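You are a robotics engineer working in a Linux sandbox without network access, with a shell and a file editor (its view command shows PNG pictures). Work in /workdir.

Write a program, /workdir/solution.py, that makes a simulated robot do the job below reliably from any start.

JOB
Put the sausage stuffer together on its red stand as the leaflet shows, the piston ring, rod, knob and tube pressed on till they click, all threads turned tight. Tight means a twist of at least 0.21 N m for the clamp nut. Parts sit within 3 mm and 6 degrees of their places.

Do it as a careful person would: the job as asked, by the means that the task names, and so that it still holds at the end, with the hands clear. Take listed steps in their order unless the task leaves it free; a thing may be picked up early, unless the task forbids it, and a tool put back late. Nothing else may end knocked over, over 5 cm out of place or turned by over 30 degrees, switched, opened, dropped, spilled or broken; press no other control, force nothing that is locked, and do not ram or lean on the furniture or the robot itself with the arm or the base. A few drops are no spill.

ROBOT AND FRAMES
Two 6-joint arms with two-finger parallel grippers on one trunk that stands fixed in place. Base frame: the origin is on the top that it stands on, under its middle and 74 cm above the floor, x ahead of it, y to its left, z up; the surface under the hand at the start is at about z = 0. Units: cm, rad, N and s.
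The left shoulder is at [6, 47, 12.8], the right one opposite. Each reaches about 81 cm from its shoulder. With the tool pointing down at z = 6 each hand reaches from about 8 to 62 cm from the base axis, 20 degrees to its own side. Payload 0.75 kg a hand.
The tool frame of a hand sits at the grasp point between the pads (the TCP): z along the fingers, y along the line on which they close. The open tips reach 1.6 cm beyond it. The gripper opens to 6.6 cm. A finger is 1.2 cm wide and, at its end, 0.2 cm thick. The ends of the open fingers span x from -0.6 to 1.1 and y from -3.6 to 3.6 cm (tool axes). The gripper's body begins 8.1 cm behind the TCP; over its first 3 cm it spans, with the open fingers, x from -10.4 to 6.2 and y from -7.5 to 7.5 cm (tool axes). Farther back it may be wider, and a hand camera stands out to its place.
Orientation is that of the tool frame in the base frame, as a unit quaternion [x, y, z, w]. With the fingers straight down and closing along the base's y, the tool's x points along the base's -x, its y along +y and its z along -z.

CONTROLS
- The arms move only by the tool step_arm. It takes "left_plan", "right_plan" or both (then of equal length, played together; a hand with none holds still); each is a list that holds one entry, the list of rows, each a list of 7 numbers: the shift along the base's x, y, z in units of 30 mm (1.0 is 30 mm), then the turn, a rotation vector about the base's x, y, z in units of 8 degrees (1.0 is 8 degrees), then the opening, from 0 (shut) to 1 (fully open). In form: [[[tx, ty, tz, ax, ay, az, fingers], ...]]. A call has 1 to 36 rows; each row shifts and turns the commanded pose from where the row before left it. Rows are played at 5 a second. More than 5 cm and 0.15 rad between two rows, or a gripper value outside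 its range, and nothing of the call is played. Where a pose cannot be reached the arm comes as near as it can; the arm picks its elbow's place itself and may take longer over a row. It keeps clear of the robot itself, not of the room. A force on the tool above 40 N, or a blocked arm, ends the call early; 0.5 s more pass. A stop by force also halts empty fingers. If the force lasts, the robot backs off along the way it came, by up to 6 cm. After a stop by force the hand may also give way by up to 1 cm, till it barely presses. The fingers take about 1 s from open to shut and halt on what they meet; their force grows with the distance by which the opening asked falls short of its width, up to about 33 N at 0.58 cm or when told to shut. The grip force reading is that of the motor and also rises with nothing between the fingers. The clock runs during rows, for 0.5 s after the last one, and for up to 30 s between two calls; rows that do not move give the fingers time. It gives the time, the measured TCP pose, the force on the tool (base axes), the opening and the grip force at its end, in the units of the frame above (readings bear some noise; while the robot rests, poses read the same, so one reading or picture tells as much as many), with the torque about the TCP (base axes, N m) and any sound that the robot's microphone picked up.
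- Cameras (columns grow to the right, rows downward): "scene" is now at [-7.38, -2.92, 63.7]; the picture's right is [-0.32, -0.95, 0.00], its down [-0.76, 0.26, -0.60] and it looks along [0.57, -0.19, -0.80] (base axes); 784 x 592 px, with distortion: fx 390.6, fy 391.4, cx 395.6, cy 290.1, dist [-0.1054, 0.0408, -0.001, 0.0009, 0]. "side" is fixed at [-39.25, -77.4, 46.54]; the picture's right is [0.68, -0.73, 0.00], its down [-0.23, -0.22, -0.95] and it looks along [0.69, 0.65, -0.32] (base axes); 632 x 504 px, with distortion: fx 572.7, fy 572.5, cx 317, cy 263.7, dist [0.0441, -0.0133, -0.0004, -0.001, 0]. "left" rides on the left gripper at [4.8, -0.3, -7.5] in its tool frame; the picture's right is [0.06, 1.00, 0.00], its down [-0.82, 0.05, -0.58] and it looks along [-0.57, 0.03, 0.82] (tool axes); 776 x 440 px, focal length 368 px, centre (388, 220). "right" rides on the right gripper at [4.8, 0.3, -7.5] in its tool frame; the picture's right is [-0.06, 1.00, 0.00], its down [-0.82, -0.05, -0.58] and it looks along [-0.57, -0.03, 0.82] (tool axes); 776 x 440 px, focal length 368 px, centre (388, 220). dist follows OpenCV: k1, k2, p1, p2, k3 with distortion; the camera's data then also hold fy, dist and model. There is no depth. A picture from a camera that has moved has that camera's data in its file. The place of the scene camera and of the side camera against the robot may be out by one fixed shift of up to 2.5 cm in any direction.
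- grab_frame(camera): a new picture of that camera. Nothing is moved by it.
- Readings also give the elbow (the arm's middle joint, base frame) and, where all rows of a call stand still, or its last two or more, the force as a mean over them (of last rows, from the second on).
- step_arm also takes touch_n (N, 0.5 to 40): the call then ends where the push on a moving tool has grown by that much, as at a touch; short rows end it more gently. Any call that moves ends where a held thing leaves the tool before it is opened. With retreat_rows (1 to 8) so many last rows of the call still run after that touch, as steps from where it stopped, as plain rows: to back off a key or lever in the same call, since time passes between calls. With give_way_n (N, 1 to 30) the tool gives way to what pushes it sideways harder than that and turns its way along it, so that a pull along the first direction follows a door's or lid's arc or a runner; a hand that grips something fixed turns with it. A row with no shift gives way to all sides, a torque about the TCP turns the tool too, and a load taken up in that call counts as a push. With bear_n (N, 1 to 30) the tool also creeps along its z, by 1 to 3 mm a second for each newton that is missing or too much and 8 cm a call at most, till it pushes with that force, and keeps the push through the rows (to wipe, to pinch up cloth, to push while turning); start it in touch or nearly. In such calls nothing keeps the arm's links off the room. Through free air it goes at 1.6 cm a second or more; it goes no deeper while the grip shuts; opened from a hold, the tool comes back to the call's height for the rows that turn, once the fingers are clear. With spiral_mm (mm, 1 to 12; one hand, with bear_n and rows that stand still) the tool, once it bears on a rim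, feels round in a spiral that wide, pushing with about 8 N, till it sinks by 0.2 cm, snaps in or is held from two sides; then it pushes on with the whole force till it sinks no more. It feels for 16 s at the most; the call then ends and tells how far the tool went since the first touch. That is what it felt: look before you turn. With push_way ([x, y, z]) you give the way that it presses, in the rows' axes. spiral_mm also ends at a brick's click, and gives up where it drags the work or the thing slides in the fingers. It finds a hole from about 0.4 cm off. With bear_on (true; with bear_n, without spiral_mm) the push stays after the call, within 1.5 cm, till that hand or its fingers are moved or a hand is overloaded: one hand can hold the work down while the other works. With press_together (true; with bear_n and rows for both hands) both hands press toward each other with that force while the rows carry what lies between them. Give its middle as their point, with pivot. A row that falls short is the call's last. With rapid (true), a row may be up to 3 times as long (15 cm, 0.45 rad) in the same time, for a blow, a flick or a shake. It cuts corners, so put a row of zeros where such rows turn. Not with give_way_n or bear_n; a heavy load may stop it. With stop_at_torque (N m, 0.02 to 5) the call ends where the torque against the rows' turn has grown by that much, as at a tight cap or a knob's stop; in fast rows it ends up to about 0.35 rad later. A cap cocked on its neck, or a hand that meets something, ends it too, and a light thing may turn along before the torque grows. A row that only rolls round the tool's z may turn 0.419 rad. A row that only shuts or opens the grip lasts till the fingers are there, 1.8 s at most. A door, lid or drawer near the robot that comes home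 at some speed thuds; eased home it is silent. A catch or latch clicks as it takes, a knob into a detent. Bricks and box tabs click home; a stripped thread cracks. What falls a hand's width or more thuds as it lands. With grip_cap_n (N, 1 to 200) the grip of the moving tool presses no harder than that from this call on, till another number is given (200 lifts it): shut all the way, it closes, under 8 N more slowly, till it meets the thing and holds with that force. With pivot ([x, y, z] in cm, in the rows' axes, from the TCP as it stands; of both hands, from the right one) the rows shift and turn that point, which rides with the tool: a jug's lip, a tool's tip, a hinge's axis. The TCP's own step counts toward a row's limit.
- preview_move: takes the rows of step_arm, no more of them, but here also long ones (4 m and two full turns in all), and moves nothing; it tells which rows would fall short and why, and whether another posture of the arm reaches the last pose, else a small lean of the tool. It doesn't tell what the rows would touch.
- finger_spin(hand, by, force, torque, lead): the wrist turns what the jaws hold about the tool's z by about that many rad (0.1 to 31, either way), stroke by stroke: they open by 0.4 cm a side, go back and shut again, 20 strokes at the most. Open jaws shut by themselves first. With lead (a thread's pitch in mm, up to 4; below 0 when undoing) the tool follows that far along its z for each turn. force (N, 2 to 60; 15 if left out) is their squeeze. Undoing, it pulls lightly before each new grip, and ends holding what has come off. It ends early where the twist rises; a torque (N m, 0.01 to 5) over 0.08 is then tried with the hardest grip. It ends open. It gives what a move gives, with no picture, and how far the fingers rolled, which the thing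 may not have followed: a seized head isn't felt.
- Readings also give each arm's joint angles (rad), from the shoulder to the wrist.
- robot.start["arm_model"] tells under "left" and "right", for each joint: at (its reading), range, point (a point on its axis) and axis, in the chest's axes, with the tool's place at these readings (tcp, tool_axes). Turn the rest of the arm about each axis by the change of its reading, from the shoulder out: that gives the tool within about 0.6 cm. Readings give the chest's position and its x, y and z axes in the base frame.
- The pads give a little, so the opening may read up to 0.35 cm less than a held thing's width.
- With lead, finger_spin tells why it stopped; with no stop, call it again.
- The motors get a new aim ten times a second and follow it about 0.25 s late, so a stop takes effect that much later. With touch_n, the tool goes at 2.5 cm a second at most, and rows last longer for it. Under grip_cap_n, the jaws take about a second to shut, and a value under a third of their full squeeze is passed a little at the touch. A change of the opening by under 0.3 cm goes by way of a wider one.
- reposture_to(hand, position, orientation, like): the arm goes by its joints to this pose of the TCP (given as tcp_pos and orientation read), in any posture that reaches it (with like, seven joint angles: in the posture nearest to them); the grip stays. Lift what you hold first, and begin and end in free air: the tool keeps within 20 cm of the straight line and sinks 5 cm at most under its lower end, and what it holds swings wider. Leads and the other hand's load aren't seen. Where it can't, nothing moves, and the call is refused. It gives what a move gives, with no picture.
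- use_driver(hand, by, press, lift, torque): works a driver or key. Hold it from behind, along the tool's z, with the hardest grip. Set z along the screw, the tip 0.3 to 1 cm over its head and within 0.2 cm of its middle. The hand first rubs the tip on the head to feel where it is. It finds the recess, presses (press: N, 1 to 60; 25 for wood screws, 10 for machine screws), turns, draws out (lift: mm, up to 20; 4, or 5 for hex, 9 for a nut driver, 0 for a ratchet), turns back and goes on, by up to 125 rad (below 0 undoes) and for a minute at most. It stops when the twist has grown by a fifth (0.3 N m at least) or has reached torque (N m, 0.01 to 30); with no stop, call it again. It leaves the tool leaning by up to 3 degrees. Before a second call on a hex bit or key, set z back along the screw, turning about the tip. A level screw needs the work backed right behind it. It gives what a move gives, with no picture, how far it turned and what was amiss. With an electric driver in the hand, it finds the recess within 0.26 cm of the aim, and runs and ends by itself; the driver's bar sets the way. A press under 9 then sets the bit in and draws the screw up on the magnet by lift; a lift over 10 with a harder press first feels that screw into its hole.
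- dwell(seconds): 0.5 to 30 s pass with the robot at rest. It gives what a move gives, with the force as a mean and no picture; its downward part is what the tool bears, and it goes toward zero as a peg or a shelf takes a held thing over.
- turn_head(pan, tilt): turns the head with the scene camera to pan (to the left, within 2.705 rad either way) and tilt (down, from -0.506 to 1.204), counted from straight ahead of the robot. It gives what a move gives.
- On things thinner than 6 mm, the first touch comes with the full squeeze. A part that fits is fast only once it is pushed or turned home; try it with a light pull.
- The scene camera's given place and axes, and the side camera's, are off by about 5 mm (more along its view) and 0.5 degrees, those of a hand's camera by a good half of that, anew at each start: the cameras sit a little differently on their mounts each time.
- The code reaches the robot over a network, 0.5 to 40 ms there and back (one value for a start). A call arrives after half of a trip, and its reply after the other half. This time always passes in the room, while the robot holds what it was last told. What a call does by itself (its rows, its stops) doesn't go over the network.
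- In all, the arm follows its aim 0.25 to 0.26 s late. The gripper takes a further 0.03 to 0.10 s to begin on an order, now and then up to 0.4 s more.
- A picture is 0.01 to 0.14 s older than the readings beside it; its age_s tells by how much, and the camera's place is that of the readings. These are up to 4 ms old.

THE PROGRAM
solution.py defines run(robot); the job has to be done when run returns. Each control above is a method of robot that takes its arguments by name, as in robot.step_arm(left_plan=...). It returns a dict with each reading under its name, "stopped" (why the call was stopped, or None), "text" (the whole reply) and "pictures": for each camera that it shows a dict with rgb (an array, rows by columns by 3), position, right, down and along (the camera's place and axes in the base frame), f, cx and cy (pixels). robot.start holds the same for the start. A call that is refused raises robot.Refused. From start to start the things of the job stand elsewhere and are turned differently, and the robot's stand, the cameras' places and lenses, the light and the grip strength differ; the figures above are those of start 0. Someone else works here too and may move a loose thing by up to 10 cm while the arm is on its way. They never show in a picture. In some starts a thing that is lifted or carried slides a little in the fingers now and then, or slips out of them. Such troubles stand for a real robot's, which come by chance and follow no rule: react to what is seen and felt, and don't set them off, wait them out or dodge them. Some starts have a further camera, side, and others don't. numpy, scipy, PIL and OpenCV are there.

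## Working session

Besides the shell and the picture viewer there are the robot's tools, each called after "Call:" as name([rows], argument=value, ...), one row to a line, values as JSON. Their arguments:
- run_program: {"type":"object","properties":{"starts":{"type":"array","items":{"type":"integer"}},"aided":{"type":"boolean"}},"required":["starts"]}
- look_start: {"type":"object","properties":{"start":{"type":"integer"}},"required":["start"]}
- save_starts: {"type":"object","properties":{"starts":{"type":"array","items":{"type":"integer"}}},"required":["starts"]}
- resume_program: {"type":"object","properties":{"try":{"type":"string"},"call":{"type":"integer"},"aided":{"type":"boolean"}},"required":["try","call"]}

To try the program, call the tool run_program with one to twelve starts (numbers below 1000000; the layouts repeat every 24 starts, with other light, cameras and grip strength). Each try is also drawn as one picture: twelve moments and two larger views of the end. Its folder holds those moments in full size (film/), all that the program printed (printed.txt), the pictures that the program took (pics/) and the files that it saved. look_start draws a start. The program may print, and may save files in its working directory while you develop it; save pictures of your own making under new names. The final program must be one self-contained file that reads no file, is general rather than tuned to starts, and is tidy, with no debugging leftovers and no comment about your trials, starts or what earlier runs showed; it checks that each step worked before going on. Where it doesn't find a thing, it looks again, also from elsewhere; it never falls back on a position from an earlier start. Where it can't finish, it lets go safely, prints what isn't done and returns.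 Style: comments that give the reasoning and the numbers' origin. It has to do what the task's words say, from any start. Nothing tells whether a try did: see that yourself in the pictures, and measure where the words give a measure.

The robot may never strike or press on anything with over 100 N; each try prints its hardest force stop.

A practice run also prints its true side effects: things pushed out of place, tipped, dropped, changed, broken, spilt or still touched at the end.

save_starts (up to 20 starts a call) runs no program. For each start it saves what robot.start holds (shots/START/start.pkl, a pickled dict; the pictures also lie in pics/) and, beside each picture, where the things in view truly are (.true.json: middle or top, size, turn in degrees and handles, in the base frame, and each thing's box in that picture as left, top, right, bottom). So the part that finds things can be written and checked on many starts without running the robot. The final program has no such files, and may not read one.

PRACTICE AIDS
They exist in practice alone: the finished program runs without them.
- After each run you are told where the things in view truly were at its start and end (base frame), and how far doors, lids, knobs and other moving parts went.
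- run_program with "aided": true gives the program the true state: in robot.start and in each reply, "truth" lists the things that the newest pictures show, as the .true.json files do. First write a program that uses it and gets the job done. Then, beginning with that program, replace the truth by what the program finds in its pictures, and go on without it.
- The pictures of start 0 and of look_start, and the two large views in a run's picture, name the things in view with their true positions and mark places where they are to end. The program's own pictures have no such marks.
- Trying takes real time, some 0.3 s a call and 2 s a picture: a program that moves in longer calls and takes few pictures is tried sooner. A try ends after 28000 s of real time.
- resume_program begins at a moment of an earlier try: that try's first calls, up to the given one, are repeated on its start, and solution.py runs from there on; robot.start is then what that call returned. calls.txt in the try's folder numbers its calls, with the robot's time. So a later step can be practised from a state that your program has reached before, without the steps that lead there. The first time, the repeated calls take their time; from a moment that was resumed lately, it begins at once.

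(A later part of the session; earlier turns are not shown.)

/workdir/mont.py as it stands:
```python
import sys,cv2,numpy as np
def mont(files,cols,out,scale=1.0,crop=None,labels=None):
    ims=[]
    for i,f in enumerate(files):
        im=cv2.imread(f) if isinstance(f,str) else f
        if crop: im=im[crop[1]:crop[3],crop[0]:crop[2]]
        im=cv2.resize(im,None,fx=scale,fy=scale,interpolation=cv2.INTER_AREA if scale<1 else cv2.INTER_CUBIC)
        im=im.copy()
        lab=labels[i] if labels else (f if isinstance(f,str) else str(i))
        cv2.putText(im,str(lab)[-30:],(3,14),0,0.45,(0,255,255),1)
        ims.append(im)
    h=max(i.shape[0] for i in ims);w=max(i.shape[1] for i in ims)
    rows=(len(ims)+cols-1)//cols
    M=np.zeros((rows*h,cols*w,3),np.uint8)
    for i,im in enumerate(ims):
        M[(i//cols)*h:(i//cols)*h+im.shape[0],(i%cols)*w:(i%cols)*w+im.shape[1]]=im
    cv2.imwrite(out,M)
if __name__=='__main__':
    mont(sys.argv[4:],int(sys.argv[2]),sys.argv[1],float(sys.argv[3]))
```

```bash
cd /workdir; cat src/d_kin.py src/d_kin2.py src/e_room.py src/f_arm.py
```

```text
# ---------------------------------------------------------------- the arm's model

JOINTS = [0, 1, 3, 4, 5, 6]  # the reading at index 2 belongs to no joint


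class Kinematics:
    """The right arm as its model gives it, and as it truly is: each joint is off by a
    constant and sags with the weight that it carries."""

    def __init__(self, model, chest):
        self.rest = np.array(model["at"])[JOINTS]
        self.points = np.array(model["point"])[JOINTS] + chest
        self.axes = unit(np.array(model["axis"])[JOINTS])
        self.limits = np.array(model["range"])[JOINTS]
        u, _, v = np.linalg.svd(np.array(model["tool_axes"]).T)
        self.tool = pose(np.array(model["tcp"]) + chest, u @ v)
        self.offset, self.sag = np.zeros(6), np.zeros(6)

    def forward(self, q):
        """Tool pose, and each joint's axis and a point on it."""
        R, t, axes, points = EYE[:3, :3], np.zeros(3), [], []
        for axis, point, angle in zip(self.axes, self.points, q - self.rest):
            axes.append(R @ axis)
            points.append(R @ point + t)
            R = R @ rot(axis * angle)
            t = points[-1] - R @ point
        return pose(t, R) @ self.tool, np.array(axes), np.array(points)

    def jacobian(self, q):
        T, axes, points = self.forward(q)
        return T, np.c_[np.cross(axes, T[:3, 3] - points), axes].T

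    def load(self, q):
        """Gravity's torque on each joint, in units of the hand's weight at 30 cm. The hand's
        mass lies about 12 cm behind the TCP; forearm and upper arm weigh about as much."""
        T, axes, points = self.forward(q)
        masses = [(1, 0.3 * points[1] + 0.7 * points[2]), (2, points[3]), (5, put(T, [0, 0, -12]))]
        return sum(-np.cross(axes, middle - points)[:, 2] * (np.arange(6) <= last)
                   for last, middle in masses) / 30

    def bent(self, q):
        return q + self.offset + self.sag * self.load(q)

    def true(self, q):
        return self.forward(self.bent(q))[0]

    def solve(self, goal, q=None):
        """The readings at which the tool truly has this pose, or None: those near q, or
        else those with the elbow up and the wrist within half a turn of its middle."""
        fresh = q is None
        if fresh:
            way = goal[:2, 3] - 20 * goal[:2, 2] - self.points[0, :2]  # to the wrist
            waist = np.arctan2(way[1], way[0])
            q = np.array([waist, 0, 1.5, 0, 1.4, waist - np.arctan2(-goal[0, 1], goal[1, 1])])
        for _ in range(20):
            if fresh:
                q[5] = (q[5] + np.pi) % (2 * np.pi) - np.pi
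            T, J = self.jacobian(self.bent(q))
            error = twist_to(goal, T)
            if np.abs(error).max() < 2e-4:
                # Keep off the joints' ends, and off the stretched elbow, where the arm is soft.
                inside = (q > self.limits[:, 0] + 0.04) & (q < self.limits[:, 1] - 0.04)
                return q if inside.all() and q[2] > 0.45 and q[4] > 0.15 else None
            step = np.linalg.lstsq(J, error, rcond=1e-5)[0]
            q = q + step * min(1, 0.5 / np.abs(step).max())
        return None


class Calibration:
    """Fits an arm's joint offsets and sag, its camera's mount and the stand's place to all
    pictures of the stand at once. What a picture says is kept as a sighting:
    (readings, stand in the camera's frame, information and pull along the stand's axes)."""

    # Expected sizes: offsets of some degrees, sag of one, and the mount as the fingers show it.
    SIGMA = np.r_[[0.06] * 6, [0.02] * 6, [0.03] * 3, [0.003] * 3]

    def __init__(self, kinematics, mount, stand, stand_doubt):
        self.kinematics, self.sightings = kinematics, []
        self.first_mount = self.mount = mount
        self.first_stand = self.stand = stand
        self.sigma = np.r_[self.SIGMA, stand_doubt]
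        self.x = np.zeros(21)

    def camera(self, q):
        return self.kinematics.true(q) @ self.mount

    def play(self, q, point, joint_doubt=0.0006):
        """Covariance of the twist, about `point`, by which a picture may differ from the model.
        The default is the encoders' step of 1.5 mrad and the readings' rounding."""
        T, J = self.kinematics.jacobian(self.kinematics.bent(q))
        J = carry(T[:3, 3], point) @ J * joint_doubt
        return J @ J.T + spread(0.015, 0.04)

    def sight(self, picture, q, others=(), reach=2):
        """Fit the stand in one picture, near to where the model expects it."""
        picture.camera = self.camera(q)
        doubt = self.play(q, self.stand[:3, 3], 0.001 * reach)
        T = fit([picture], SOLIDS["stand"], self.stand, doubt, others, (max(reach, 4), reach))[0]
        information, pull, share = picture.evidence(SOLIDS["stand"], T, others, reach)
        A = in_axes(T)
        return (q, inv(picture.camera) @ T, A.T @ information @ A, A.T @ pull), share

    def solve(self):
        model = self.kinematics
        for _ in range(2):
            normal, right = np.diag(self.sigma ** -2), -self.x / self.sigma ** 2
            at, A = self.stand[:3, 3], in_axes(self.stand)
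            for q, seen, information, pull in self.sightings:
                T, J = model.jacobian(model.bent(q))
                camera = T @ self.mount
                J = carry(T[:3, 3], at) @ J
                G = -np.c_[J, J * model.load(q), carry(camera[:3, 3], at) @ in_axes(T), -np.eye(6)[:, [0, 1, 5]]]
                information = A @ information @ A.T
                pull = A @ pull + information @ twist_to(camera @ seen, self.stand)
                soften = G.T @ inv(np.eye(6) + information @ self.play(q, at))
                normal, right = normal + soften @ information @ G, right + soften @ pull
            self.x += np.linalg.solve(normal, right)
            model.offset, model.sag = self.x[:6], self.x[6:12]
            self.mount = nudge(self.first_mount, self.x[12:18])
            self.stand = nudge(self.first_stand, np.r_[self.x[18:20], 0, 0, 0, self.x[20]])

    def begin(self, pictures, readings):
        """From where the red lies down to sub-pixel edges. Returns the share of outline found."""
        for _ in range(2):
            self.sightings = []
            for picture, q in zip(pictures, readings):
                picture.camera = self.camera(q)
                T = spot_stand(picture, self.stand)
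                information = in_axes(T).T @ inv(spread([0.4, 0.4, 3], 10, picture.camera)) @ in_axes(T)
                self.sightings.append((q, inv(picture.camera) @ T, information, np.zeros(6)))
            self.solve()
        for reach in 12, 12, 8, 8, 6, 6, 4, 4, 3, 2, 2:
            self.sightings, shares = map(list, zip(*(self.sight(p, q, (), reach)
                                                     for p, q in zip(pictures, readings))))
            self.solve()
        for picture, q in zip(pictures, readings):
            picture.camera = self.camera(q)
        return np.mean(shares)


def measure_mount(frames, nominal, opening):
    """The camera's true place against the fingers. They are dark and stay put while the
    background changes, so a bright percentile of all frames shows just their outline."""
    outline = dict(frames[0], rgb=np.percentile([f["rgb"] for f in frames], 75, axis=0))
    edges, doubt = finger_edges(opening), spread(0.3, 0.2)
    T = fit([Picture(outline, nominal)], edges, EYE, doubt, (), (36, 30, 20, 12, 8, 4))[0]
    T = fit([Picture(f, nominal) for f in frames], edges, EYE, doubt, (), (4, 3, 2), T)[0]
    return inv(T) @ nominal


# ---------------------------------------------------------------- keeping clear

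def box_points(low, high):
    """Points on a box's faces, close enough that a tie rod can't pass far between them."""
    points = grid(*(np.linspace(a, b, int((b - a) / 1.2) + 2) for a, b in zip(low, high)))
    return points[(np.isclose(points, low) | np.isclose(points, high)).any(1)]


# The gripper behind its fingers, in the tool frame, as measured with the other hand's camera:
# rail, its tapered plate, motor, the unused camera with its strut, the hand camera, the wrist.
HAND_BODY = np.vstack([box_points(*box) for box in [
    ((-2.4, -7.5, -10.7), (2.4, 7.5, -8.1)),
    *[((0.15 * y - 3.5, -y, -10.7), (3.5 - 0.15 * y, y, -10.3)) for y in (1, 2.5, 3.5, 5)],
    ((-2.5, -1.8, -14), (2.5, 1.8, -10.7)), ((-10.4, -2.1, -14.5), (-5, 2.1, -10.2)),
    ((-5, -1, -13), (-2.5, 1, -10.5)), ((3.5, -1.2, -9.5), (6.2, 1.2, -6.8)),
    ((-2.7, -2.7, -20), (2.7, 2.7, -14))]])
# One finger in slices: z, its reach along x, and along y beyond half the opening.
FINGER = np.vstack([grid(np.linspace(x0, x1, 5), np.linspace(y0, y1, 3), [z]) for z, x0, x1, y0, y1 in [
    (1.6, -0.3, 0.85, 0, 0.2), (0.6, -0.6, 1.1, 0.1, 0.55), (-0.5, -0.95, 1.3, 0.2, 1.0),
    (-2, -1.5, 1.7, 0.35, 1.6), (-3.5, -2.0, 2.3, 0.5, 2.3), (-5, -2.6, 3.0, 0.6, 2.8),
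    (-6.5, -2.6, 3.0, 0.3, 2.8), (-8, -2, 2, 0.3, 2.8)]])
# The forearm's underside, as (along it from the wrist, sideways, down): motors, then the tube.
FOREARM = [grid(np.arange(-2, 12, 1.2), span(4.4, 1.1), [2.3]), grid(np.arange(11.5, 28, 1.2), span(2.2, 1.1), [1.7])]
TIP = 1.6  # the fingertips' reach beyond the TCP


def hand_points(opening):
    finger = FINGER + [0, opening / 2, 0]
    return np.vstack([HAND_BODY, finger, finger * [1, -1, 1]])


def part_points(kind):
    return np.vstack([s.edges(100 * np.ones(3))[0][::3] for s in SOLIDS[kind]])


def part_posts(kind, T):
    """Upright cylinders (x, y, radius, top) that enclose a part."""
    points = put(T, part_points(kind))
    if kind == "yoke":
        spine, radius = put(T, grid(span(5.6, 1.4), [0], [0])), 2.15
    elif abs(T[2, 2]) < 0.9:
        spine = put(T, np.linspace(0, 2, 8)[:, None] * middle_of(kind)[:3, 3])
        radius = SOLIDS[kind][0].outline[:, 0].max()
    else:
        spine, radius = T[None, :3, 3], norm(points[:, :2] - T[:2, 3], axis=1).max()
    return [(x, y, radius, points[:, 2].max()) for x, y, _ in spine]


class Room:
    """What the arms must keep clear of: upright cylinders by name, and the leaning leaflet."""

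    LEAFLET_LEAN, LEAFLET_TOP = 0.58, 26.5  # cm back for each cm up, and its height

    def __init__(self):
        self.leaflet_foot = np.inf
        # The head's pole, and each arm's base plate and shoulder.
        self.posts = {"robot": [(0, 0, 5.5, 10), (-2, 0, 4, 70)]
                      + [(6, y, r, top) for y in (-47, 47) for r, top in ((11, 2.5), (6.8, 18))]}

    def add_stand(self, T):
        posts = [(0, 0, 3.6, 6.4), (-4.2, 0, 1.55, 4.55), (-5.6, 0, 1.1, 4.1)]
        posts += [(x, y, 1.9, 0.9) for x in span(3.4, 3.4) for y in span(6, 3)]
        ties = [(0, y, 0.4, TIE_ROD_TOP) for y in (-TIE_ROD_Y, TIE_ROD_Y)]
        for name, local in ("stand", posts), ("tie rods", ties):
            self.posts[name] = [(*put(T, [x, y, 0])[:2], r, top) for x, y, r, top in local]

    def gap(self, points, without=()):
        """The least distance from the points to anything but the table and the named things."""
        posts = np.array([p for name, group in self.posts.items() if name not in without for p in group])
        low, high = points.min(0) - 5, points.max(0) + 5
        posts = posts[(posts[:, 3] > low[2]) & ((posts[:, :2] + posts[:, 2:3] > low[:2])
                                                & (posts[:, :2] - posts[:, 2:3] < high[:2])).all(1)]
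        x, y, z = points.T[:, :, None]
        to_posts = np.maximum(np.hypot(x - posts[:, 0], y - posts[:, 1]) - posts[:, 2], z - posts[:, 3])
        before = (self.leaflet_foot + self.LEAFLET_LEAN * z - x) / np.hypot(1, self.LEAFLET_LEAN)
        return min(to_posts.min(initial=5), np.maximum(before, z - self.LEAFLET_TOP).min())

    def arm_gap(self, kinematics, q, points, without=()):
        """The same for an arm: its forearm, and `points` that ride with its tool."""
        T, axes, joints = kinematics.forward(kinematics.bent(q))
        forearm = np.vstack([joints[4] + local @ [-axes[3], side, np.cross(side, axes[3])]
                             for local, side in zip(FOREARM, (axes[4], axes[2]))])
        return min(self.gap(put(T, points), without), self.gap(forearm, without),
                   put(T, HAND_BODY)[:, 2].min())


def downward(heading, lean=0.0):
    """Tool pose with the fingers down. Its camera looks along `heading` (degrees from x),
    and the fingers lean that way by `lean`, about the line on which they close."""
    return turned(z=heading) @ turned(y=180 - lean)


# ---------------------------------------------------------------- moving

class Stuck(Exception):
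    """A step that can't be finished."""


class Arm:
    """One arm, commanded in true poses.

    Friction makes each joint stop short of its aim, so the aim is set ahead of the wanted
    angle by the lag that the joint last showed in that direction.
    """

    LAG = np.array([3.5, 17, 9, 3.5, 4, 3.5]) * 1e-3  # measured on slow moves to and fro
    OPEN = 6.6

    def __init__(self, robot, side, room):
        self.robot, self.side, self.room = robot, side, room
        self.model = Kinematics(robot.start["arm_model"][side], np.array(robot.start["chest position"]))
        self.lags = np.array([-self.LAG, self.LAG])  # going down, and going up
        self.way, self.learnt_way = np.zeros(6), np.zeros(6)
        self.opening = self.OPEN  # as asked; `width` is as read
        self.read(robot.start)
        self.aim = self.q.copy()
        self.mount = inv(self.read_pose) @ Picture(robot.start["pictures"][side]).camera
        self.calibration = self.table = None

    def read(self, reply):
        """Take the joint angles (good to 0.5 mrad) sharpened by the TCP's reading (0.1 mm, 1 mrad)."""
        self.reply, self.width = reply, reply[self.side + "_gripper_width"]
        *axis, w = reply[self.side + "_orientation"]
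        self.read_pose = pose(reply[self.side + "_tcp_pos"], rot(unit(np.array(axis)) * 2 * np.arctan2(norm(axis), w)))
        q = np.array(reply[self.side + "_joint angles"])[JOINTS]
        T, J = self.model.jacobian(q)
        weighted = J.T / np.repeat([0.012, 0.001], 3) ** 2
        self.q = q + np.linalg.solve(weighted @ J + np.eye(6) / 0.0005 ** 2, weighted @ twist_to(self.read_pose, T))

    @property
    def pose(self):
        return self.model.true(self.q)

    def frame(self):
        return self.robot.grab_frame(camera=self.side)["pictures"][self.side]

    def look(self):
        mount = self.calibration.mount
        picture = Picture(self.frame(), self.pose @ mount, mount, self.width)
        picture.table = self.table
        return picture

    def send(self, aims, **options):
        """Play joint aims as rows. False if the robot cut the call short."""
        rows, last = [], self.model.forward(self.aim)[0]
        for aim in aims:
            T = self.model.forward(aim)[0]
            step = twist_to(T, last)
            n = int(max(norm(step[:3]) / 4.9, norm(step[3:]) / 0.147)) + 1  # a row's limits
            rows += [[*(step[:3] / n / 3), *(np.degrees(step[3:]) / n / 8), self.opening / self.OPEN]] * n
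            last, self.aim = T, aim
        for first in range(0, len(rows), 36):
            self.read(self.robot.step_arm(**{self.side + "_plan": [rows[first:first + 36]]}, **options))
            if "commanded pose is now" in self.reply["text"] or self.reply["stopped"]:
                self.aim = self.q.copy()
                return False
        return True

    def ahead(self, q, way):
        """The aim at which joints that move in these directions come to rest at q."""
        return q + np.where(way > 0, self.lags[1], self.lags[0])

    def learn(self, moved):
        """Take the lag of the joints that have just moved freely. A change is put down to
        friction if the joint has reversed, and to its spring's sag if not."""
        change = 0.6 * np.clip(self.aim - self.ahead(self.q, self.way), -0.02, 0.02) * moved
        self.lags += change * np.where(self.way == self.learnt_way, 1, [self.way < 0, self.way > 0])
        band = (self.lags[1] - self.lags[0]) / 2
        excess = band - np.clip(band, 0.4 * self.LAG, 1.7 * self.LAG)
        self.lags += excess * np.array([self.way > 0, -1 * (self.way < 0)]) * 2
        self.learnt_way = np.where(moved, self.way, self.learnt_way)

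    def follow(self, path, pace=3.0, free=True, **options):
        """Go through joint vectors at `pace` cm a row. `free`: nothing is touched on the way."""
        aims, aim, wanted, run = [], self.aim, self.q, np.zeros(6)
        for start, end in zip([self.q, *path], path):
            move = self.model.jacobian((start + end) / 2)[1] @ (end - start)
            n = int(max(norm(move[:3]) / pace, norm(move[3:]) / min(0.13, 0.06 * pace))) + 1
            for q in np.linspace(start, end, n + 1)[1:]:
                # A joint is thrown into reverse only for more than an encoder's step.
                step = q - wanted
                moves = (step * self.way > 0) | (np.abs(step) > 0.0015)
                run = np.where(moves, step + run * (run * step > 0), run)
                self.way, wanted = np.where(moves, np.sign(step), self.way), np.where(moves, q, wanted)
                aim = np.where(moves, self.ahead(q, self.way), aim)
                aims.append(aim)
        done = self.send(aims, **options)
        if done and free:
            self.learn(np.abs(run) > 0.012)
        return done

    def line(self, goal, q=None, step=1.5):
        """Joint vectors along the straight line to a pose, or None if it leaves the reach."""
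        q = self.q if q is None else q
        start = self.model.true(q)
        move, path = twist_to(goal, start), []
        n = int(max(norm(move[:3]) / step, norm(move[3:]) / 0.1)) + 1
        for k in range(1, n + 1):
            q = self.model.solve(nudge(start, move * k / n), q)
            if q is None:
                return None
            path.append(q)
        return path

    def move(self, goal, pace=1.5, **options):
        path = self.line(goal, step=pace)
        if path is None:
            raise Stuck("a pose is out of reach")
        return self.follow(path, 1.01 * pace, **options)

    def settle(self, goal, way, tolerance, point=(0, 0, 0)):
        """Come to `goal` ready to go on along `way`, with the tool's `point` within the tolerance
        of that line. Joints stick and then jump, so a correction takes a run-up of 12 mrad,
        and each move still scatters by 0.6 mm: it is repeated till one is good."""
        self.move(goal)
        q = self.model.solve(goal, self.q)
        rate = np.linalg.solve(self.model.jacobian(q)[1], np.r_[way, 0, 0, 0])
        for _ in range(6):
            error = put(goal, point) - put(self.pose, point)
            if norm(error - 0.7 * way * (error @ way)) < tolerance:
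                break
            self.way = np.where(rate > 0, 1, -1)
            back = self.ahead(q - self.way * np.maximum(0.4 * np.abs(rate), 0.012), -self.way)
            self.send([back, back, self.ahead(q, self.way), self.ahead(q, self.way)])
            self.learn(True)
        print("    settled", _, error * 10)

    def grip(self, opening):
        self.opening = float(np.clip(opening, 0, self.OPEN))
        return self.send([self.aim] * 2)

    def route(self, q_goal, points, without):
        """The shortest clear way: straight up, across (if need be by way of a point beside
        the goal), and straight down. Across, the joints move evenly."""
        def column(q):
            nodes, T = [q], self.model.true(q)
            while len(nodes) < 10 and (q := self.model.solve(shifted(z=3 * len(nodes)) @ T, q)) is not None:
                nodes.append(q)
            return nodes

        def length(a, b):
            return norm((b - a) * [40, 40, 30, 10, 15, 5])  # cm that a radian moves the hand

        def clear(a, b):
            if (key := (id(a), id(b))) not in known:
                known[key] = all(
                    self.room.arm_gap(self.model, q, points, without) > 1.5
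                    and put(self.model.true(q), points)[:, 2].min() > 2
                    for q in np.linspace(a, b, int(length(a, b) / 1.5) + 2))
            return known[key]

        ups, downs, known = column(self.q), column(q_goal), {}
        goal = self.model.true(q_goal)
        beside = [self.model.solve(shifted(*(reach * unit(way)), z) @ goal, q_goal)
                  for way in grid([-1, 0, 1], [-1, 0, 1]) if way.any() for reach in (9, 17) for z in (0, 8)]
        ways = [(i, via, j) for i in range(len(ups)) for j in range(len(downs))
                for via in [[]] + [[q] for q in beside if q is not None]]

        def cost(way):
            across = [ups[way[0]], *way[1], downs[way[2]]]
            return 3 * (way[0] + way[2]) + 12 * len(way[1]) + sum(map(length, across, across[1:]))

        for i, via, j in sorted(ways, key=cost):
            across = [ups[i], *via, downs[j]]
            if all(clear(q, q) for q in across) and all(map(clear, across, across[1:])):
                # Doubled corners give the lagging arm time to reach them.
                return ups[1:i + 1] + [q for q in across for _ in range(2)][1:] + downs[:j][::-1]
        return None

    def travel(self, q_goal, load=(), without=(), opening=None):
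        """Go by a clear way, with `load` (points in the tool frame) in the hand."""
        points = np.vstack([hand_points(max(self.width, opening or 0)), *load])
        path = self.route(q_goal, points, (*without, "clutter"))
        if path is None:
            raise Stuck("there is no clear way for the arm")
        self.opening = opening or self.opening
        return self.follow(path, 2.5 if len(load) else 3.5)
```

```bash
cd /workdir; cat src/g_job.py src/h_run.py dev/wrap.py
```

```text
# ---------------------------------------------------------------- the job

# How each part is held: the frame between the fingertips (z up) in the part's own frame,
# its width there, the opening on the way down, and the leans of the tool that will do.
ANY_LEAN = 0, 10, -10, 20, -20, 30, -30
GRIPS = {
    "seal": (shifted(z=0.15), 5.98, 6.6, (0, 10, -10)),
    "piston": (shifted(z=2.1), 2.22, 4.2, ANY_LEAN),
    "ring": (shifted(z=0.2), 5.17, 6.6, (0, 10, -10)),
    "rod": (shifted(z=10.5), 1.2, 3.6, ANY_LEAN),
    "barrel": (shifted(z=9.0), 6.0, 6.6, (20, 25, 30, 15)),
    "yoke": (shifted(z=0.25), 3.9, 5.6, ANY_LEAN),
    "bush": (shifted(z=1.3), 3.0, 4.6, ANY_LEAN),
    "nut": (shifted(z=0.65), 2.88, 4.4, ANY_LEAN),
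    "knob": (shifted(z=1.65), 4.35, 6.0, ANY_LEAN),
    "tube": (shifted(z=0.8) @ turned(y=-90) @ shifted(z=-0.5), 3.05, 4.8, (36, 33, 40)),
}

# Views of the stand for calibration, chosen so that every joint takes several angles:
# heading (from the direction in which the arm reaches), lean, sideways lean, TCP height.
STAND_VIEWS = [(0, 0, 0, 28), (0, 15, 0, 36), (0, 25, 0, 27), (0, 10, -25, 27), (-60, 10, 0, 27),
               (-100, -10, 0, 27), (-50, 0, 25, 27), (50, 15, 0, 27), (100, -10, 0, 27), (60, 0, -25, 27)]


def kind_of(name):
    return name.split()[0]


def in_hand(kind, heading, lean):
    """The part's pose in the tool frame. Parts go to the pads' middle, 0.3 cm off the tool's
    axis; nuts go on the axis, as they are spun about it."""
    return shifted(0 if kind == "nut" else 0.3, 0, TIP) @ inv(GRIPS[kind][0] @ downward(heading, lean))


class Job:
    def __init__(self, robot):
        self.robot, self.room = robot, Room()
        self.arm = Arm(robot, "right", self.room)
        self.parts = {}  # name -> pose, loose or fitted, but not while held
        self.fitted = []
        self.held = None  # (name, pose in the tool frame)

    @property
    def stand(self):
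        return self.arm.calibration.stand

    def note(self, name, T):
        """Record where a part is, or with None that it isn't where it was."""
        self.parts.pop(name, None)
        self.room.posts.pop(name, None)
        if T is not None:
            self.parts[name], self.room.posts[name] = T, part_posts(kind_of(name), T)

    def bodies(self, but=()):
        bodies = {name: (SOLIDS[kind_of(name)], T) for name, T in self.parts.items()}
        bodies["stand"] = SOLIDS["stand"], self.stand
        if self.held:
            bodies[self.held[0]] = SOLIDS[kind_of(self.held[0])], self.arm.pose @ self.held[1]
        return [body for name, body in bodies.items() if name not in but]

    # ------------------------------------------------------------ first look

    def view_of(self, arm, point, turn, height):
        """Tool pose at this height from which `point` shows above the fingers in the picture."""
        camera = turn @ arm.mount
        ray = camera[:3, :3] @ [0, -0.2, 1]
        return shifted(*(point - ray * (point[2] - height - camera[2, 3]) / ray[2] - camera[:3, 3])) @ turn

    def calibrate(self, arm, stand):
        way = stand[:2, 3] - arm.model.points[0, :2]
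        frames, readings = [], []
        for heading, lean, sideways, height in STAND_VIEWS:
            turn = downward(np.degrees(np.arctan2(way[1], way[0])) + heading, lean) @ turned(x=-sideways)
            q = arm.model.solve(self.view_of(arm, put(stand, 6 * UP), turn, height))
            if q is not None and arm.travel(q):
                frames.append(arm.frame())
                readings.append(arm.q)
        arm.calibration = Calibration(arm.model, measure_mount(frames, arm.mount, arm.width), stand, [3, 3, 0.2])
        mount = arm.calibration.mount
        pictures = [Picture(f, arm.calibration.camera(q), mount, arm.width) for f, q in zip(frames, readings)]
        arm.table = table_hue(pictures)
        for picture in pictures:
            picture.table = arm.table
        if arm.calibration.begin(pictures, readings) < 0.55:  # a right fit confirms about 0.8
            raise Stuck("the arm could not be calibrated on the stand")
        return pictures

    def free_cells(self, but=()):
        """Cells in which a loose part can lie: not in the robot, the stand, another part or the leaflet."""
        free = CELLS[:, 0] < self.room.leaflet_foot
        for name, posts in self.room.posts.items():
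            if name not in (*but, "clutter"):
                for x, y, radius, _ in posts:
                    free &= np.hypot(CELLS[:, 0] - x, CELLS[:, 1] - y) > radius - 0.5
        return free

    def survey(self):
        scene = Picture(self.robot.start["pictures"]["scene"])
        scene.table = table_hue([scene])
        rough = find_stand(scene)
        # Till then the stand is known to 3 cm and the tall loose parts not at all.
        self.room.posts["unknown"] = [(*rough[:2, 3], 40, TIE_ROD_TOP)]
        pictures = self.calibrate(self.arm, rough)
        del self.room.posts["unknown"]
        self.room.add_stand(self.stand)
        T = fit([scene], SOLIDS["stand"], spot_stand(scene, self.stand), spread(1.5, 0.5), (), (6, 4, 3, 2, 2))[0]
        scene.camera = self.stand @ inv(T) @ scene.camera
        pictures.append(scene)

        like, weight = plan_view(pictures, "table", 0)
        bare = (like * (weight > 0)).max(0) > 0.3
        behind = bare[:, np.abs(CELLS_Y - self.stand[1, 3]) < 14].mean(1) < 0.3
        self.room.leaflet_foot = min(CELLS_X[behind & (CELLS_X > self.stand[0, 3] + 7)], default=np.inf) - 0.6
        for name in "barrel", "yoke", "tube", "seal", "ring", "rod", "piston", "knob", "bush", "nut 1", "nut 2":
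            found = search(pictures, kind_of(name), self.free_cells(), self.bodies())
            if found and found[0][0] > 0.33:
                self.note(name, found[0][1])
        # What else covers the table is taken as 4 cm high, like the rack and the other kit's parts.
        free = self.free_cells().reshape(bare.shape).astype(np.uint8)
        clutter = (cv2.erode(free, np.ones((7, 7), np.uint8)) > 0) & ~bare & (weight.sum(0) > 0.2)
        self.room.posts["clutter"] = [(CELLS_X[2 * i], CELLS_Y[2 * j], 0.3, 4) for i, j in np.argwhere(clutter[::2, ::2])]

    # ------------------------------------------------------------ picking

    def plan_grasp(self, name, leans):
        """The best (heading, lean): well clear of everything, and as upright as can be."""
        kind, arm, T = kind_of(name), self.arm, self.parts[name]
        points, best = hand_points(GRIPS[kind][2]), (np.inf, None)
        headings = {"yoke": (0, 180), "tube": (180,)}.get(kind, range(0, 360, 15))
        on_rack = T[2, 3] > 0.5 and kind != "tube"
        for lean, heading in itertools.product(leans, headings):
            cost = 0.04 * abs(lean - leans[0])
            tool = T @ inv(in_hand(kind, heading, lean))
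            if cost >= best[0] or (q := arm.model.solve(tool)) is None or arm.model.solve(shifted(z=5) @ tool, q) is None:
                continue
            gap = self.room.arm_gap(arm.model, q, points, (name, "clutter"))
            soft = gap if on_rack else self.room.arm_gap(arm.model, q, points, (name,))
            cost += max(0, 1.5 - gap) ** 2 + 0.7 * np.clip(0.8 - soft, 0, 1.5) + 0.1 * abs(q[5])
            if gap > 0.3 and cost < best[0]:
                best = cost, (heading, lean)
        return best[1]

    def confirm(self, name, picture):
        """The part's pose in a close picture, or None if it isn't near where it was."""
        kind, others = kind_of(name), self.bodies([name])
        near = self.free_cells([name]) & (norm(CELLS - (self.parts[name] @ middle_of(kind))[:2, 3], axis=1) < 2)
        doubt = spread([0.3, 0.3, 0.15], [0.3, 0.3, 3 if kind in ("yoke", "tube") else 0.1])
        T, share, _ = fit([picture], SOLIDS[kind], self.parts[name], doubt, others, (16, 12, 8, 6, 4, 3, 2))
        return T if share > 0.4 else None

    def pick(self, name, leans=None):
        kind, arm = kind_of(name), self.arm
        _, width, opening, usual = GRIPS[kind]
        for _ in range(4):
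            grasp = self.plan_grasp(name, leans or usual)
            if grasp is None:
                raise Stuck(f"the {name} can't be reached")
            held = in_hand(kind, *grasp)
            rise = 2.5 + part_posts(kind, self.parts[name])[0][3] - put(self.parts[name] @ inv(held), TIP * UP)[2]
            arm.travel(arm.model.solve(shifted(z=min(rise, 5)) @ self.parts[name] @ inv(held)), without=[name] if rise > 5 else [], opening=opening)
            T = self.confirm(name, arm.look())
            if T is None:
                raise Stuck("not seen")
            self.note(name, T)
            arm.settle(shifted(z=min(rise - 2, 2)) @ T @ inv(held), -UP, 0.12)
            arm.move(T @ inv(held), 0.6)
            print("    at grasp", twist_to(T @ inv(held), arm.pose)[:3] * 10)
            arm.grip(0)
            if abs(arm.width - width + 0.15) < 0.45:
                held = inv(arm.pose) @ T
                held[1, 3] -= put(held, GRIPS[kind][0][:3, 3])[1]  # the jaws centre it
                self.note(name, None)
                self.held = name, held
                arm.move(shifted(z=5 if kind == "rod" else 2.5) @ arm.pose, 0.8)
                return
            arm.grip(opening)
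        raise Stuck(f"the {name} could not be gripped")

    # ------------------------------------------------------------ fitting

    def plan_insertion(self, target, rise, release):
        """The target turned about its axis so that the hand has most room there."""
        (name, held), arm = self.held, self.arm
        points, best = hand_points(release), (np.inf, None)
        for turn in (0, 180) if name == "yoke" else range(0, 360, 5):
            goal = target @ turned(z=turn)
            q = arm.model.solve(goal @ inv(held))
            if q is None or arm.model.solve(goal @ shifted(z=rise) @ inv(held), q) is None:
                continue
            gap = self.room.arm_gap(arm.model, q, points[points[:, 2] < -2], ["clutter", "rod", "barrel"] if name != "tube" else ["clutter"])
            cost = max(0, 1.5 - gap) ** 2 + 0.1 * abs(q[5]) + 2 * (1 + (goal @ inv(held))[2, 2])
            if gap > 0.1 and cost < best[0]:
                best = cost, goal
        if best[1] is None:
            raise Stuck(f"there is no room to put the {name} in")
        return best[1]

    def measure_held(self, picture):
        name, held = self.held
        tool = self.arm.pose
        A = carry(put(tool, TIP * UP), (tool @ held)[:3, 3])
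        doubt = A @ spread([0.15, 0.06, 0.15], [1.5, 3, 1.5], tool) @ A.T
        T, share, _ = fit([picture], SOLIDS[kind_of(name)], tool @ held, doubt, self.bodies([name]), (12, 8, 6, 4, 3, 2, 2))
        self.held = name, inv(tool) @ T
        return share

    def sight_stand(self, picture):
        """Put the picture's camera where the stand says that it is. Returns the correction
        from the model's tool pose to the one seen."""
        calibration, q = self.arm.calibration, self.arm.q
        T, share, _ = fit([picture], SOLIDS["stand"], self.stand, calibration.play(q, self.stand[:3, 3], 0.001),
                          self.bodies(["stand"]), (6, 4, 3, 2, 2))
        return T @ inv(self.stand)

    def bring(self, target, hover, release):
        """Carry the held part to `hover` cm before its target and measure it there."""
        arm = self.arm
        self.measure_held(arm.look())
        name, held = self.held
        goal = self.plan_insertion(target, hover, release)
        arm.travel(arm.model.solve(goal @ shifted(z=hover) @ inv(held)), [put(held, part_points(kind_of(name)))])
        return goal, self.observe(goal)

    def observe(self, goal):
        picture = self.arm.look()
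        self.measure_held(picture)
        return self.sight_stand(picture) @ goal

    def height(self, goal):
        p = (inv(goal) @ self.arm.pose @ self.held[1])[:3, 3]
        print("    height", p)
        return p[2]

    def lower(self, goal, height, pace=0.4):
        self.arm.move(goal @ shifted(z=height) @ inv(self.held[1]), pace, free=False)
        return self.height(goal)

    def line_up(self, goal, height):
        held = self.held[1]
        self.arm.settle(goal @ shifted(z=height) @ inv(held), -goal[:3, 2], 0.07, held[:3, 3])

    def spiral(self, goal, force=8, width=4):
        way = -self.arm.read_pose[:3, :3] @ self.arm.pose[:3, :3].T @ goal[:3, 2]
        self.arm.send([self.arm.aim] * 2, bear_n=force, spiral_mm=width, push_way=way.tolist())
        return self.height(goal)

    def enter(self, goal, entry):
        self.line_up(goal, entry + 0.4)
        if self.lower(goal, entry - 0.55) > entry - 0.3:
            self.spiral(goal)

    def let_go(self, opening, T, rise=4, way=UP):
        arm, name = self.arm, self.held[0]
        arm.grip(opening)
        self.held = None
        self.note(name, T)
        arm.move(pose(rise * way) @ arm.pose, 1.0)
        return self.check(name, arm.look())

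    def check(self, name, picture):
        fix = self.sight_stand(picture)
        T, share, _ = fit([picture], SOLIDS[kind_of(name)], fix @ self.parts[name], spread(0.2, 0.3), self.bodies([name]), (12, 8, 6, 4, 3, 2, 2))
        self.note(name, inv(fix) @ T)
        return picture

    def here(self):
        return self.arm.pose @ self.held[1]

    def at(self, z, y=0.0):
        return self.stand @ shifted(0, y, z)

    def over(self, name, z):
        return pose([*self.parts[name][:2, 3], z], self.stand[:3, :3])

    def do_seal(self):
        self.pick("seal")
        place, goal = self.bring(self.at(4.6), 4.5, 6.6)
        self.line_up(goal, 2.2)
        self.lower(goal, 1.75)
        self.let_go(6.6, place)

    def do_piston(self):
        self.pick("piston")
        place, goal = self.bring(self.at(5.1), 4, 3.4)
        self.line_up(goal, 0.6)
        self.lower(goal, -0.15)
        self.let_go(3.4, place)

    def do_ring(self):
        self.pick("ring")
        place, goal = self.bring(self.over("piston", 6.0), 4, 5.6)
        self.enter(goal, 0.76)
        self.lower(goal, -0.4)
        self.check("piston", self.let_go(5.6, place))

    def do_rod(self):
        self.pick("rod")
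        place, goal = self.bring(self.over("piston", 6.9), 4, 3)
        self.enter(goal, 1.6)
        self.lower(goal, -0.5)
        self.check("piston", self.let_go(3, place))
        self.note("rod", self.over("piston", 6.9))
        self.note("ring", self.over("piston", 6.0))

    def do_barrel(self):
        self.pick("barrel")
        place, goal = self.bring(self.over("piston", 5.1), 18.5, 6.6)
        self.lower(goal, 12, 1.5)
        self.arm.move(goal @ shifted(z=3.5) @ inv(self.held[1]))
        goal = self.observe(place)
        self.enter(goal, 1.6)
        self.lower(goal, -0.3)
        self.observe(place)
        self.let_go(6.6, place, 9)

    def do_yoke(self):
        self.pick("yoke")
        place, goal = self.bring(self.at(17.6) @ turned(z=90), 6.2, 5)
        self.line_up(goal, 4.7)
        self.lower(goal, 3.7)
        goal = self.observe(place)
        self.enter(goal, 3.16)
        self.lower(goal, -0.3)
        self.observe(place)
        self.check("rod", self.let_go(5, place, 6))

    def do_bush(self):
        self.pick("bush")
        place, goal = self.bring(self.over("rod", 17.66), 6.2, 4)
        self.enter(goal, 4.24)
        goal = self.observe(self.at(17.66) @ pose(R=inv(self.stand)[:3, :3] @ place[:3, :3]))
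        self.enter(goal, 1.14)
        self.lower(goal, -0.3)
        self.check("rod", self.let_go(4, place, 5))

    def do_nut(self, name, y):
        self.pick(name)
        place, goal = self.bring(self.at(18.8, y), 4.5, 3.8)
        self.line_up(goal, 2.35)
        self.lower(goal, 1.55)
        self.observe(place)
        for by in 6.28, 6.28, 25, 31, 31, 31:
            self.arm.read(self.robot.finger_spin(hand="right", by=by, torque=0.3, lead=1.25))
            self.height(goal)
            self.arm.look()
        self.arm.aim = self.arm.q
        self.let_go(3.8, place, 5)

    def do_knob(self):
        self.pick("knob")
        place, goal = self.bring(self.over("rod", 20.5), 4, 5.4)
        self.line_up(goal, 1.8)
        for h in 0.9, 0.4, -0.1, -0.6, -1.1:
            self.lower(goal, h)
        self.observe(place)
        self.let_go(5.4, self.here())

    def do_tube(self):
        self.pick("tube")
        place, goal = self.bring(self.stand @ SPOUT @ shifted(z=5.26), 3.2, 4.2)
        self.line_up(goal, 1.7)
        for h in 0.8, 0.3, -0.2, -0.7, -1.2:
            self.lower(goal, h)
        self.observe(place)
        self.let_go(4.2, self.here(), 5, -self.arm.pose[:3, 2])


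STEPS = [("survey",), ("do_seal",), ("do_piston",), ("do_ring",), ("do_rod",), ("do_barrel",), ("do_yoke",), ("do_bush",),
         ("do_nut", "nut 1", -TIE_ROD_Y), ("do_nut", "nut 2", TIE_ROD_Y), ("do_knob",), ("do_tube",)]


def run(robot):
    job = Job(robot)
    for name, *args in STEPS:
        getattr(job, name)(*args)


# ======== development wrapper (not part of the final program)
import pickle as _pk, time as _tm, traceback as _tb, os as _os, re as _re
np.set_printoptions(precision=2, suppress=True, linewidth=220)
_LOG, _FITS, _ST = [], [], {"job": None, "n": 0}
_NAMES={'base seal':'seal','stuffer barrel':'barrel','piston':'piston','yoke bar':'yoke','guide bush':'bush','piston ring':'ring','push rod':'rod','clamp nut':'nut','palm knob':'knob','stuffing tube':'tube'}
_STD = ("t:", "left_", "right_", "chest", "head", "right joints", "left joints", "truth")
class _Rec:
    def __init__(s, robot):
        s._r, s.start, s.Refused = robot, robot.start, robot.Refused
    def __getattr__(s, name):
        def call(**kw):
            r = getattr(s._r, name)(**kw)
            _ST["n"] += 1
            e = {k: v for k, v in r.items() if k != "pictures"}
            pics = {c: dict(p, rgb=cv2.imencode(".png", p["rgb"])[1]) for c, p in (r.get("pictures") or {}).items()}
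            for c, p in (r.get("pictures") or {}).items(): _ST["last"] = (_ST["n"], p["rgb"]); _IDS[id(p["rgb"])] = _ST["n"]; _KEEP.append(p["rgb"]); del _KEEP[:-40]
            job = _ST["job"]
            _LOG.append(dict(n=_ST["n"], name=name, kw=kw, r=e, pics=pics, aim=None if job is None else job.arm.aim))
            if name != "grab_frame":
                sd = "left" if "left_plan" in kw or kw.get("hand") == "left" else "right"
                extra = " | ".join(l for l in r["text"].split("\n") if l.strip() and not l.startswith(_STD))
                rows = len(kw.get(sd + "_plan", [[]])[0]); opt = {k: v for k, v in kw.items() if "plan" not in k}
                print(f"  #{_ST['n']} t{r.get('t')} {name[:4]} {sd[0]}{rows} {opt or ''} p{r.get(sd+'_tcp_pos')} F{r.get(sd+'_force')} w{r.get(sd+'_gripper_width')} g{r.get(sd+'_finger_force')} {extra[:400]}")
            elif r.get("truth") and job is not None and job.arm.calibration:
                S = job.stand; G = shifted(6, -47) @ inv(pose(R=S[:3, :3])) @ shifted(-6, 47); c = (G @ S)[:3, 3]
                near = [(f"{_NAMES[t['name']]}", np.round(np.array(t["centre"]) - c, 2).tolist(), t["tilt"]) for t in r["truth"] if t["name"] in _NAMES and (_NAMES[t["name"]] == _ST.get("cur"))]
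                print(f"  #{_ST['n']} pic truth", near)
            return r
        return call
_IDS, _KEEP = {}, []
_fit = fit
def fit(pictures, solids, guess, doubt, others=(), *a, **k):
    out = _fit(pictures, solids, guess, doubt, others, *a, **k)
    import sys
    who = sys._getframe(1).f_code.co_name
    if who not in ("sight", "search", "measure_mount"):
        name = next((n for n, s in SOLIDS.items() if s is solids), "other"); job = _ST["job"]; p = pictures[-1]
        rel = twist_to(inv(job.stand) @ out[0], EYE); d = twist_to(out[0], guess)
        ax = job.stand[:3, :3].T @ out[0][:3, 2]
        print(f"    fit {who} {name} share {out[1]:.2f} moved mm{d[:3]*10} deg{np.degrees(d[3:])} at{rel[:3]} axis{np.degrees(ax[:2])} sd{np.sqrt(np.diag(out[2]))[:3]*10}")
        _FITS.append(dict(n=_IDS.get(id(p.rgb)), who=who, name=name, guess=guess, doubt=doubt, T=out[0], share=out[1], camera=p.camera, mount=job.arm.calibration.mount, width=job.arm.width,
                          others=[(next((n for n, s in SOLIDS.items() if s is so), None), T) for so, T in others], table=p.table, q=job.arm.q, stand=job.stand))
    return out
def _trace(cls, *names):
    for n in names:
        if not hasattr(cls, n): continue
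        def make(f, n):
            def g(self, *a, **k):
                if a and isinstance(a[0], str): _ST["cur"] = a[0].split()[0]
                print(f"> {n} {[x for x in a if isinstance(x,(str,int,float))]} cpu{_tm.process_time():.0f}")
                r = f(self, *a, **k)
                if isinstance(r, (tuple, float, bool, int)) and len(str(r)) < 80: print(f"< {n} {r}")
                if n == "survey":
                    print("stand", self.stand[:2, 3], np.degrees(rotvec(self.stand[:3, :3])[2]), "cal", self.arm.calibration.x[:12] * 1e3, "foot", self.room.leaflet_foot, "clutter", len(self.room.posts["clutter"]))
                    print({k: T[:3, 3].round(1).tolist() for k, T in self.parts.items()})
                return r
            return g
        setattr(cls, n, make(getattr(cls, n), n))
_trace(Job, *globals().get("_TRACED", "survey pick plan_grasp bring let_go hunt relay press_down spin check enter spiral".split()))
# state after each step, for resume_program
_CL = {c.__name__: c for c in (Job, Arm, Room, Kinematics, Calibration)}
class _P(_pk.Pickler):
    def persistent_id(s, o):
        if isinstance(o, _Rec): return "robot"
        if isinstance(o, type) and o.__name__ in _CL: return o.__name__
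class _U(_pk.Unpickler):
    def persistent_load(s, k): return _ST["robot"] if k == "robot" else _CL[k]
def _saving(n):
    f = getattr(Job, n)
    def g(self, *a):
        _ST["step"] = _ST.get("step", 0) + 1
        if _ST["step"] <= _ST.get("skip", 0): return
        r = f(self, *a)
        print(f"= step {_ST['step']} {n} done at call {_ST['n']} cpu{_tm.process_time():.0f}")
        with open(f"state{_ST['step']}.pkl", "wb") as h: _P(h).dump((_ST["n"], _ST["step"], self.__dict__))
        return r
    setattr(Job, n, g)
for _n in {s[0] for s in STEPS}: _saving(_n)
_init = Job.__init__
def _new(self, robot):
    _ST["robot"] = robot
    if "_RESUME" in globals():
        import io, base64
        _ST["n"], _ST["skip"], self.__dict__ = _U(io.BytesIO(base64.b64decode(_RESUME))).load()
    else: _init(self, robot)
    _ST["job"] = self
Job.__init__ = _new
_run = run
def run(robot):
    st = robot.start
    _LOG.append(dict(n=0, name="start", kw={}, r={k: v for k, v in st.items() if k != "pictures"}, pics={c: dict(p, rgb=cv2.imencode(".png", p["rgb"])[1]) for c, p in (st.get("pictures") or {}).items()}))
    try:
        import contextlib
        with open("trace.txt", "w", buffering=1) as f, contextlib.redirect_stdout(f):
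            try: _run(_Rec(robot))
            except Exception: print(_tb.format_exc())
    finally:
        _pk.dump(dict(log=_LOG, fits=_FITS), open("log.pkl", "wb"))
        T = open("trace.txt").read().split("\n")
        print("\n".join([l[:300] for l in T if l and not l.startswith((" ", ">", "<", "{", "stand ", "="))][-6:]))
```

```bash
cd /workdir; ls v pics runs start0/pics | head -120; cat dev/lib.py dev/lag.py dev/tr.sh; cat dev/exp_base.py | head -80
```

```text
pics:

runs:
003_start0
004_start0
005_start0
006_start0
007_start1
007_start2
007_start22
007_start3
007_start6
007_start9
008_start0
009_start0
009_start22
009_start6
009_start9
010_start0
010_start9
011_start0
012_start0
012_start9
013_start0
014_start0
014_start3
014_start9

start0/pics:
000_left.json
000_left.png
000_right.json
000_right.png
000_scene.json
000_scene.png
000_side.json
000_side.png

v:
a.png
b.png
c22.png
c6.png
c9.png
p22.png
p6.png
p9.png
import glob,pickle,sys,os
sys.path.insert(0,'/workdir')
from mont import mont
for _f in sorted(glob.glob('/workdir/src/*.py')): exec(compile(open(_f).read(),_f,'exec'))
from scipy.spatial.transform import Rotation as Ro
np.set_printoptions(precision=2,suppress=True,linewidth=200)
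def drawn(pic,bodies,s=1,gamma=.6,box=None,others=(),mask=False):
    im=(255*(pic.rgb[...,::-1]/255.)**gamma).astype(np.uint8)
    if mask: im[...,0][pic.open==0]=160
    im=cv2.resize(im,None,fx=s,fy=s,interpolation=cv2.INTER_CUBIC);U=[]
    for k,(so,T) in enumerate(bodies):
        P,n=pic.outline(so,T,[b for j,b in enumerate(bodies) if j!=k]+list(others));u=pic.project(P);U.append(u)
        for v in u: cv2.circle(im,tuple(np.round((v+.5)*s-.5).astype(int)),1 if s>2 else 0,((255,255,0),(0,255,255),(255,0,255))[k%3],-1)
    if box is not None:
        if np.isscalar(box): c=pic.project(bodies[0][1][:3,3]) if not len(U[0]) else (U[0].min(0)+U[0].max(0))/2;box=(int(c[0]),int(c[1]),box,box)
        im=cv2.getRectSubPix(im,(2*box[2]*s,2*box[3]*s),(box[0]*s-.5,box[1]*s-.5))
    return im
NAMES={'base seal':'seal','stuffer barrel':'barrel','piston':'piston','yoke bar':'yoke','guide bush':'bush','piston ring':'ring','push rod':'rod','clamp nut':'nut','palm knob':'knob','stuffing tube':'tube'}
def true_pose(t):
    if t['name']=='stuffing tube': return shifted(*t['centre'])@turned(z=t['yaw']-90)@turned(y=t['tilt'])@shifted(z=-5)
    return shifted(*t['centre'][:2],t['foot_top_z'][0])@turned(z=t['yaw'])
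def true_bodies(truth): return [(NAMES[t['name']],true_pose(t)) for t in truth if t['name'] in NAMES]
exec(open('/workdir/dev/lib.py').read())
L=pickle.load(open(sys.argv[1]+'/log.pkl','rb'))['log']
st=L[0]['r'];K=Kinematics(st['arm_model']['right'],np.array(st['chest position']))
class A: pass
a=A();a.side='right';a.model=K
pq=None;pa=None
np.set_printoptions(precision=1,suppress=True,linewidth=220,formatter={'float':lambda x:f'{x:6.1f}'})
for e in L[1:]:
    if e['name']!='step_arm': continue
    Arm.read(a,e['r'])
    if pq is not None and int(sys.argv[2])<=e['n']<=int(sys.argv[3]):
        c=lambda v:np.clip(v*1e3,-99,99)
        print(e['n'],len(e['kw']['right_plan'][0]),'daim',c(e['aim']-pa),'dq',c(a.q-pq),'lag',c(e['aim']-a.q))
    pq,pa=a.q,e['aim']
#!/bin/bash
# tr.sh run from-step to-step : compact trace
awk -v a=$2 -v b=$3 'BEGIN{s=1} {if (s>=a && s<=b) print} /^= step/{s=$3+1}' /workdir/runs/$1/trace.txt | sed -e 's/  */ /g' -e 's/\[ /[/g' -e 's/ sd\[.*//' -e 's/moved //' | grep -v "plan_grasp \[" | cut -c1-${4:-420}
import numpy as np, cv2, pickle, os, time
from scipy.spatial.transform import Rotation as Ro
np.set_printoptions(precision=2,suppress=True,linewidth=200)
def rot(v): return Ro.from_rotvec(v).as_matrix()
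def rv(R): return Ro.from_matrix(R).as_rotvec()
DOWN=np.diag([-1.,1,-1])
def ori(yaw=0,pitch=0,roll=0):
    return rot([0,0,np.radians(yaw)])@rot([0,-np.radians(pitch),0])@rot([np.radians(roll),0,0])@DOWN
J6=[0,1,3,4,5,6]
class Kin:
    def __init__(s,m,chest):
        s.at=np.array(m['at'])[J6]; s.pt=np.array(m['point'])[J6]+chest; s.ax=np.array(m['axis'])[J6]
        s.ax/=np.linalg.norm(s.ax,axis=1)[:,None]; s.lim=np.array(m['range'])[J6]
        s.p=np.array(m['tcp'])+chest; s.R=Ro.from_matrix(np.array(m['tool_axes']).T).as_matrix()
    def fk(s,q):
        R=np.eye(3);t=np.zeros(3);A=[];P=[]
        for i in range(6):
            A.append(R@s.ax[i]);P.append(R@s.pt[i]+t)
            Ri=rot(s.ax[i]*(q[i]-s.at[i])); t=t+R@(s.pt[i]-Ri@s.pt[i]); R=R@Ri
        p=R@s.p+t
        J=np.array([np.r_[np.cross(a,p-c),a] for a,c in zip(A,P)]).T
        return p,R@s.R,J
    def ik(s,p,R,q):
        q=np.array(q,float)
        for i in range(40):
            a,B,J=s.fk(q); e=np.r_[p-a,rv(R@B.T)]
            d=np.linalg.solve(J,e); q+=d*min(1,0.3/max(1e-9,np.abs(d).max()))
            if np.abs(e).max()<1e-5:return q
        return None
LOG=[]
def lite(r): return {k:v for k,v in r.items() if k!='pictures'}
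class X:
    def __init__(s,robot,hand='right'):
        s.robot=robot; s.h=hand; s.r=robot.start; s.g=1.0
        s.K=Kin(s.r['arm_model'][hand],np.array(s.r['chest position']))
        s.band=np.array([3.5,17,10,4,5,4])*1e-3; s.slack=np.zeros(6)
        LOG.append(dict(kind='start',hand=hand,r=lite(s.r)))
    def pose(s):
        return np.array(s.r[s.h+'_tcp_pos']),Ro.from_quat(s.r[s.h+'_orientation']).as_matrix()
    def q(s):
        return np.array(s.r[s.h+'_joint angles'])[J6]
    def go(s,p,R=None,g=None,v=2.5,w=0.11,still=0,tol=0.0012,**kw):
        if g is not None: s.g=g
        p0,R0=s.pose(); q0=s.K.ik(p0,R0,s.q())
        if R is None: R=R0
        d=np.array(p)-p0; a=rv(R@R0.T)
        n=int(max(np.linalg.norm(d)/v,np.linalg.norm(a)/w))+1
        q=q0; sl=s.slack.copy(); cp,cR,_=s.K.fk(q0+sl); rows=[]; ref=q0.copy()
        for k in range(1,n+1):
            q=s.K.ik(p0+d*k/n,rot(a*k/n)@R0,q)
            if q is None or (q<s.K.lim[:,0]).any() or (q>s.K.lim[:,1]).any():
                print('unreachable',p,q); return False
            mv=np.abs(q-ref)>tol
            sl=np.where(mv,s.band*np.sign(q-ref),sl); ref=np.where(mv,q,ref)
            P,Q,_=s.K.fk(ref+sl)
            rows.append(list((P-cp)/3)+list(np.degrees(rv(Q@cR.T))/8)+[s.g]); cp,cR=P,Q
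        rows+=[[0]*6+[s.g]]*still
        while rows:
            s.r=s.robot.step_arm(**{s.h+'_plan':[rows[:36]]},**kw); rows=rows[36:]
        p1,R1=s.pose(); q1=s.K.ik(p1,R1,s.q())
        LOG.append(dict(kind='move',hand=s.h,q0=q0,q1=q1,qt=q,dc=ref+sl-q0-s.slack,r=lite(s.r),p=np.array(p),R=R))
        s.slack=np.clip(ref+sl-q1,-s.band,s.band)
        if s.r['stopped']: print('STOP',s.r['stopped'])
        return True
    def snap(s,cam=None,tag=''):
        cam=cam or s.h
        r=s.robot.grab_frame(camera=cam)
        LOG.append(dict(kind='pic',cam=cam,tag=tag,pic=r['pictures'][cam],truth=r.get('truth'),r=lite(s.r)))
        return r
    def save(s):
        pickle.dump(LOG,open('log.pkl','wb'))
```

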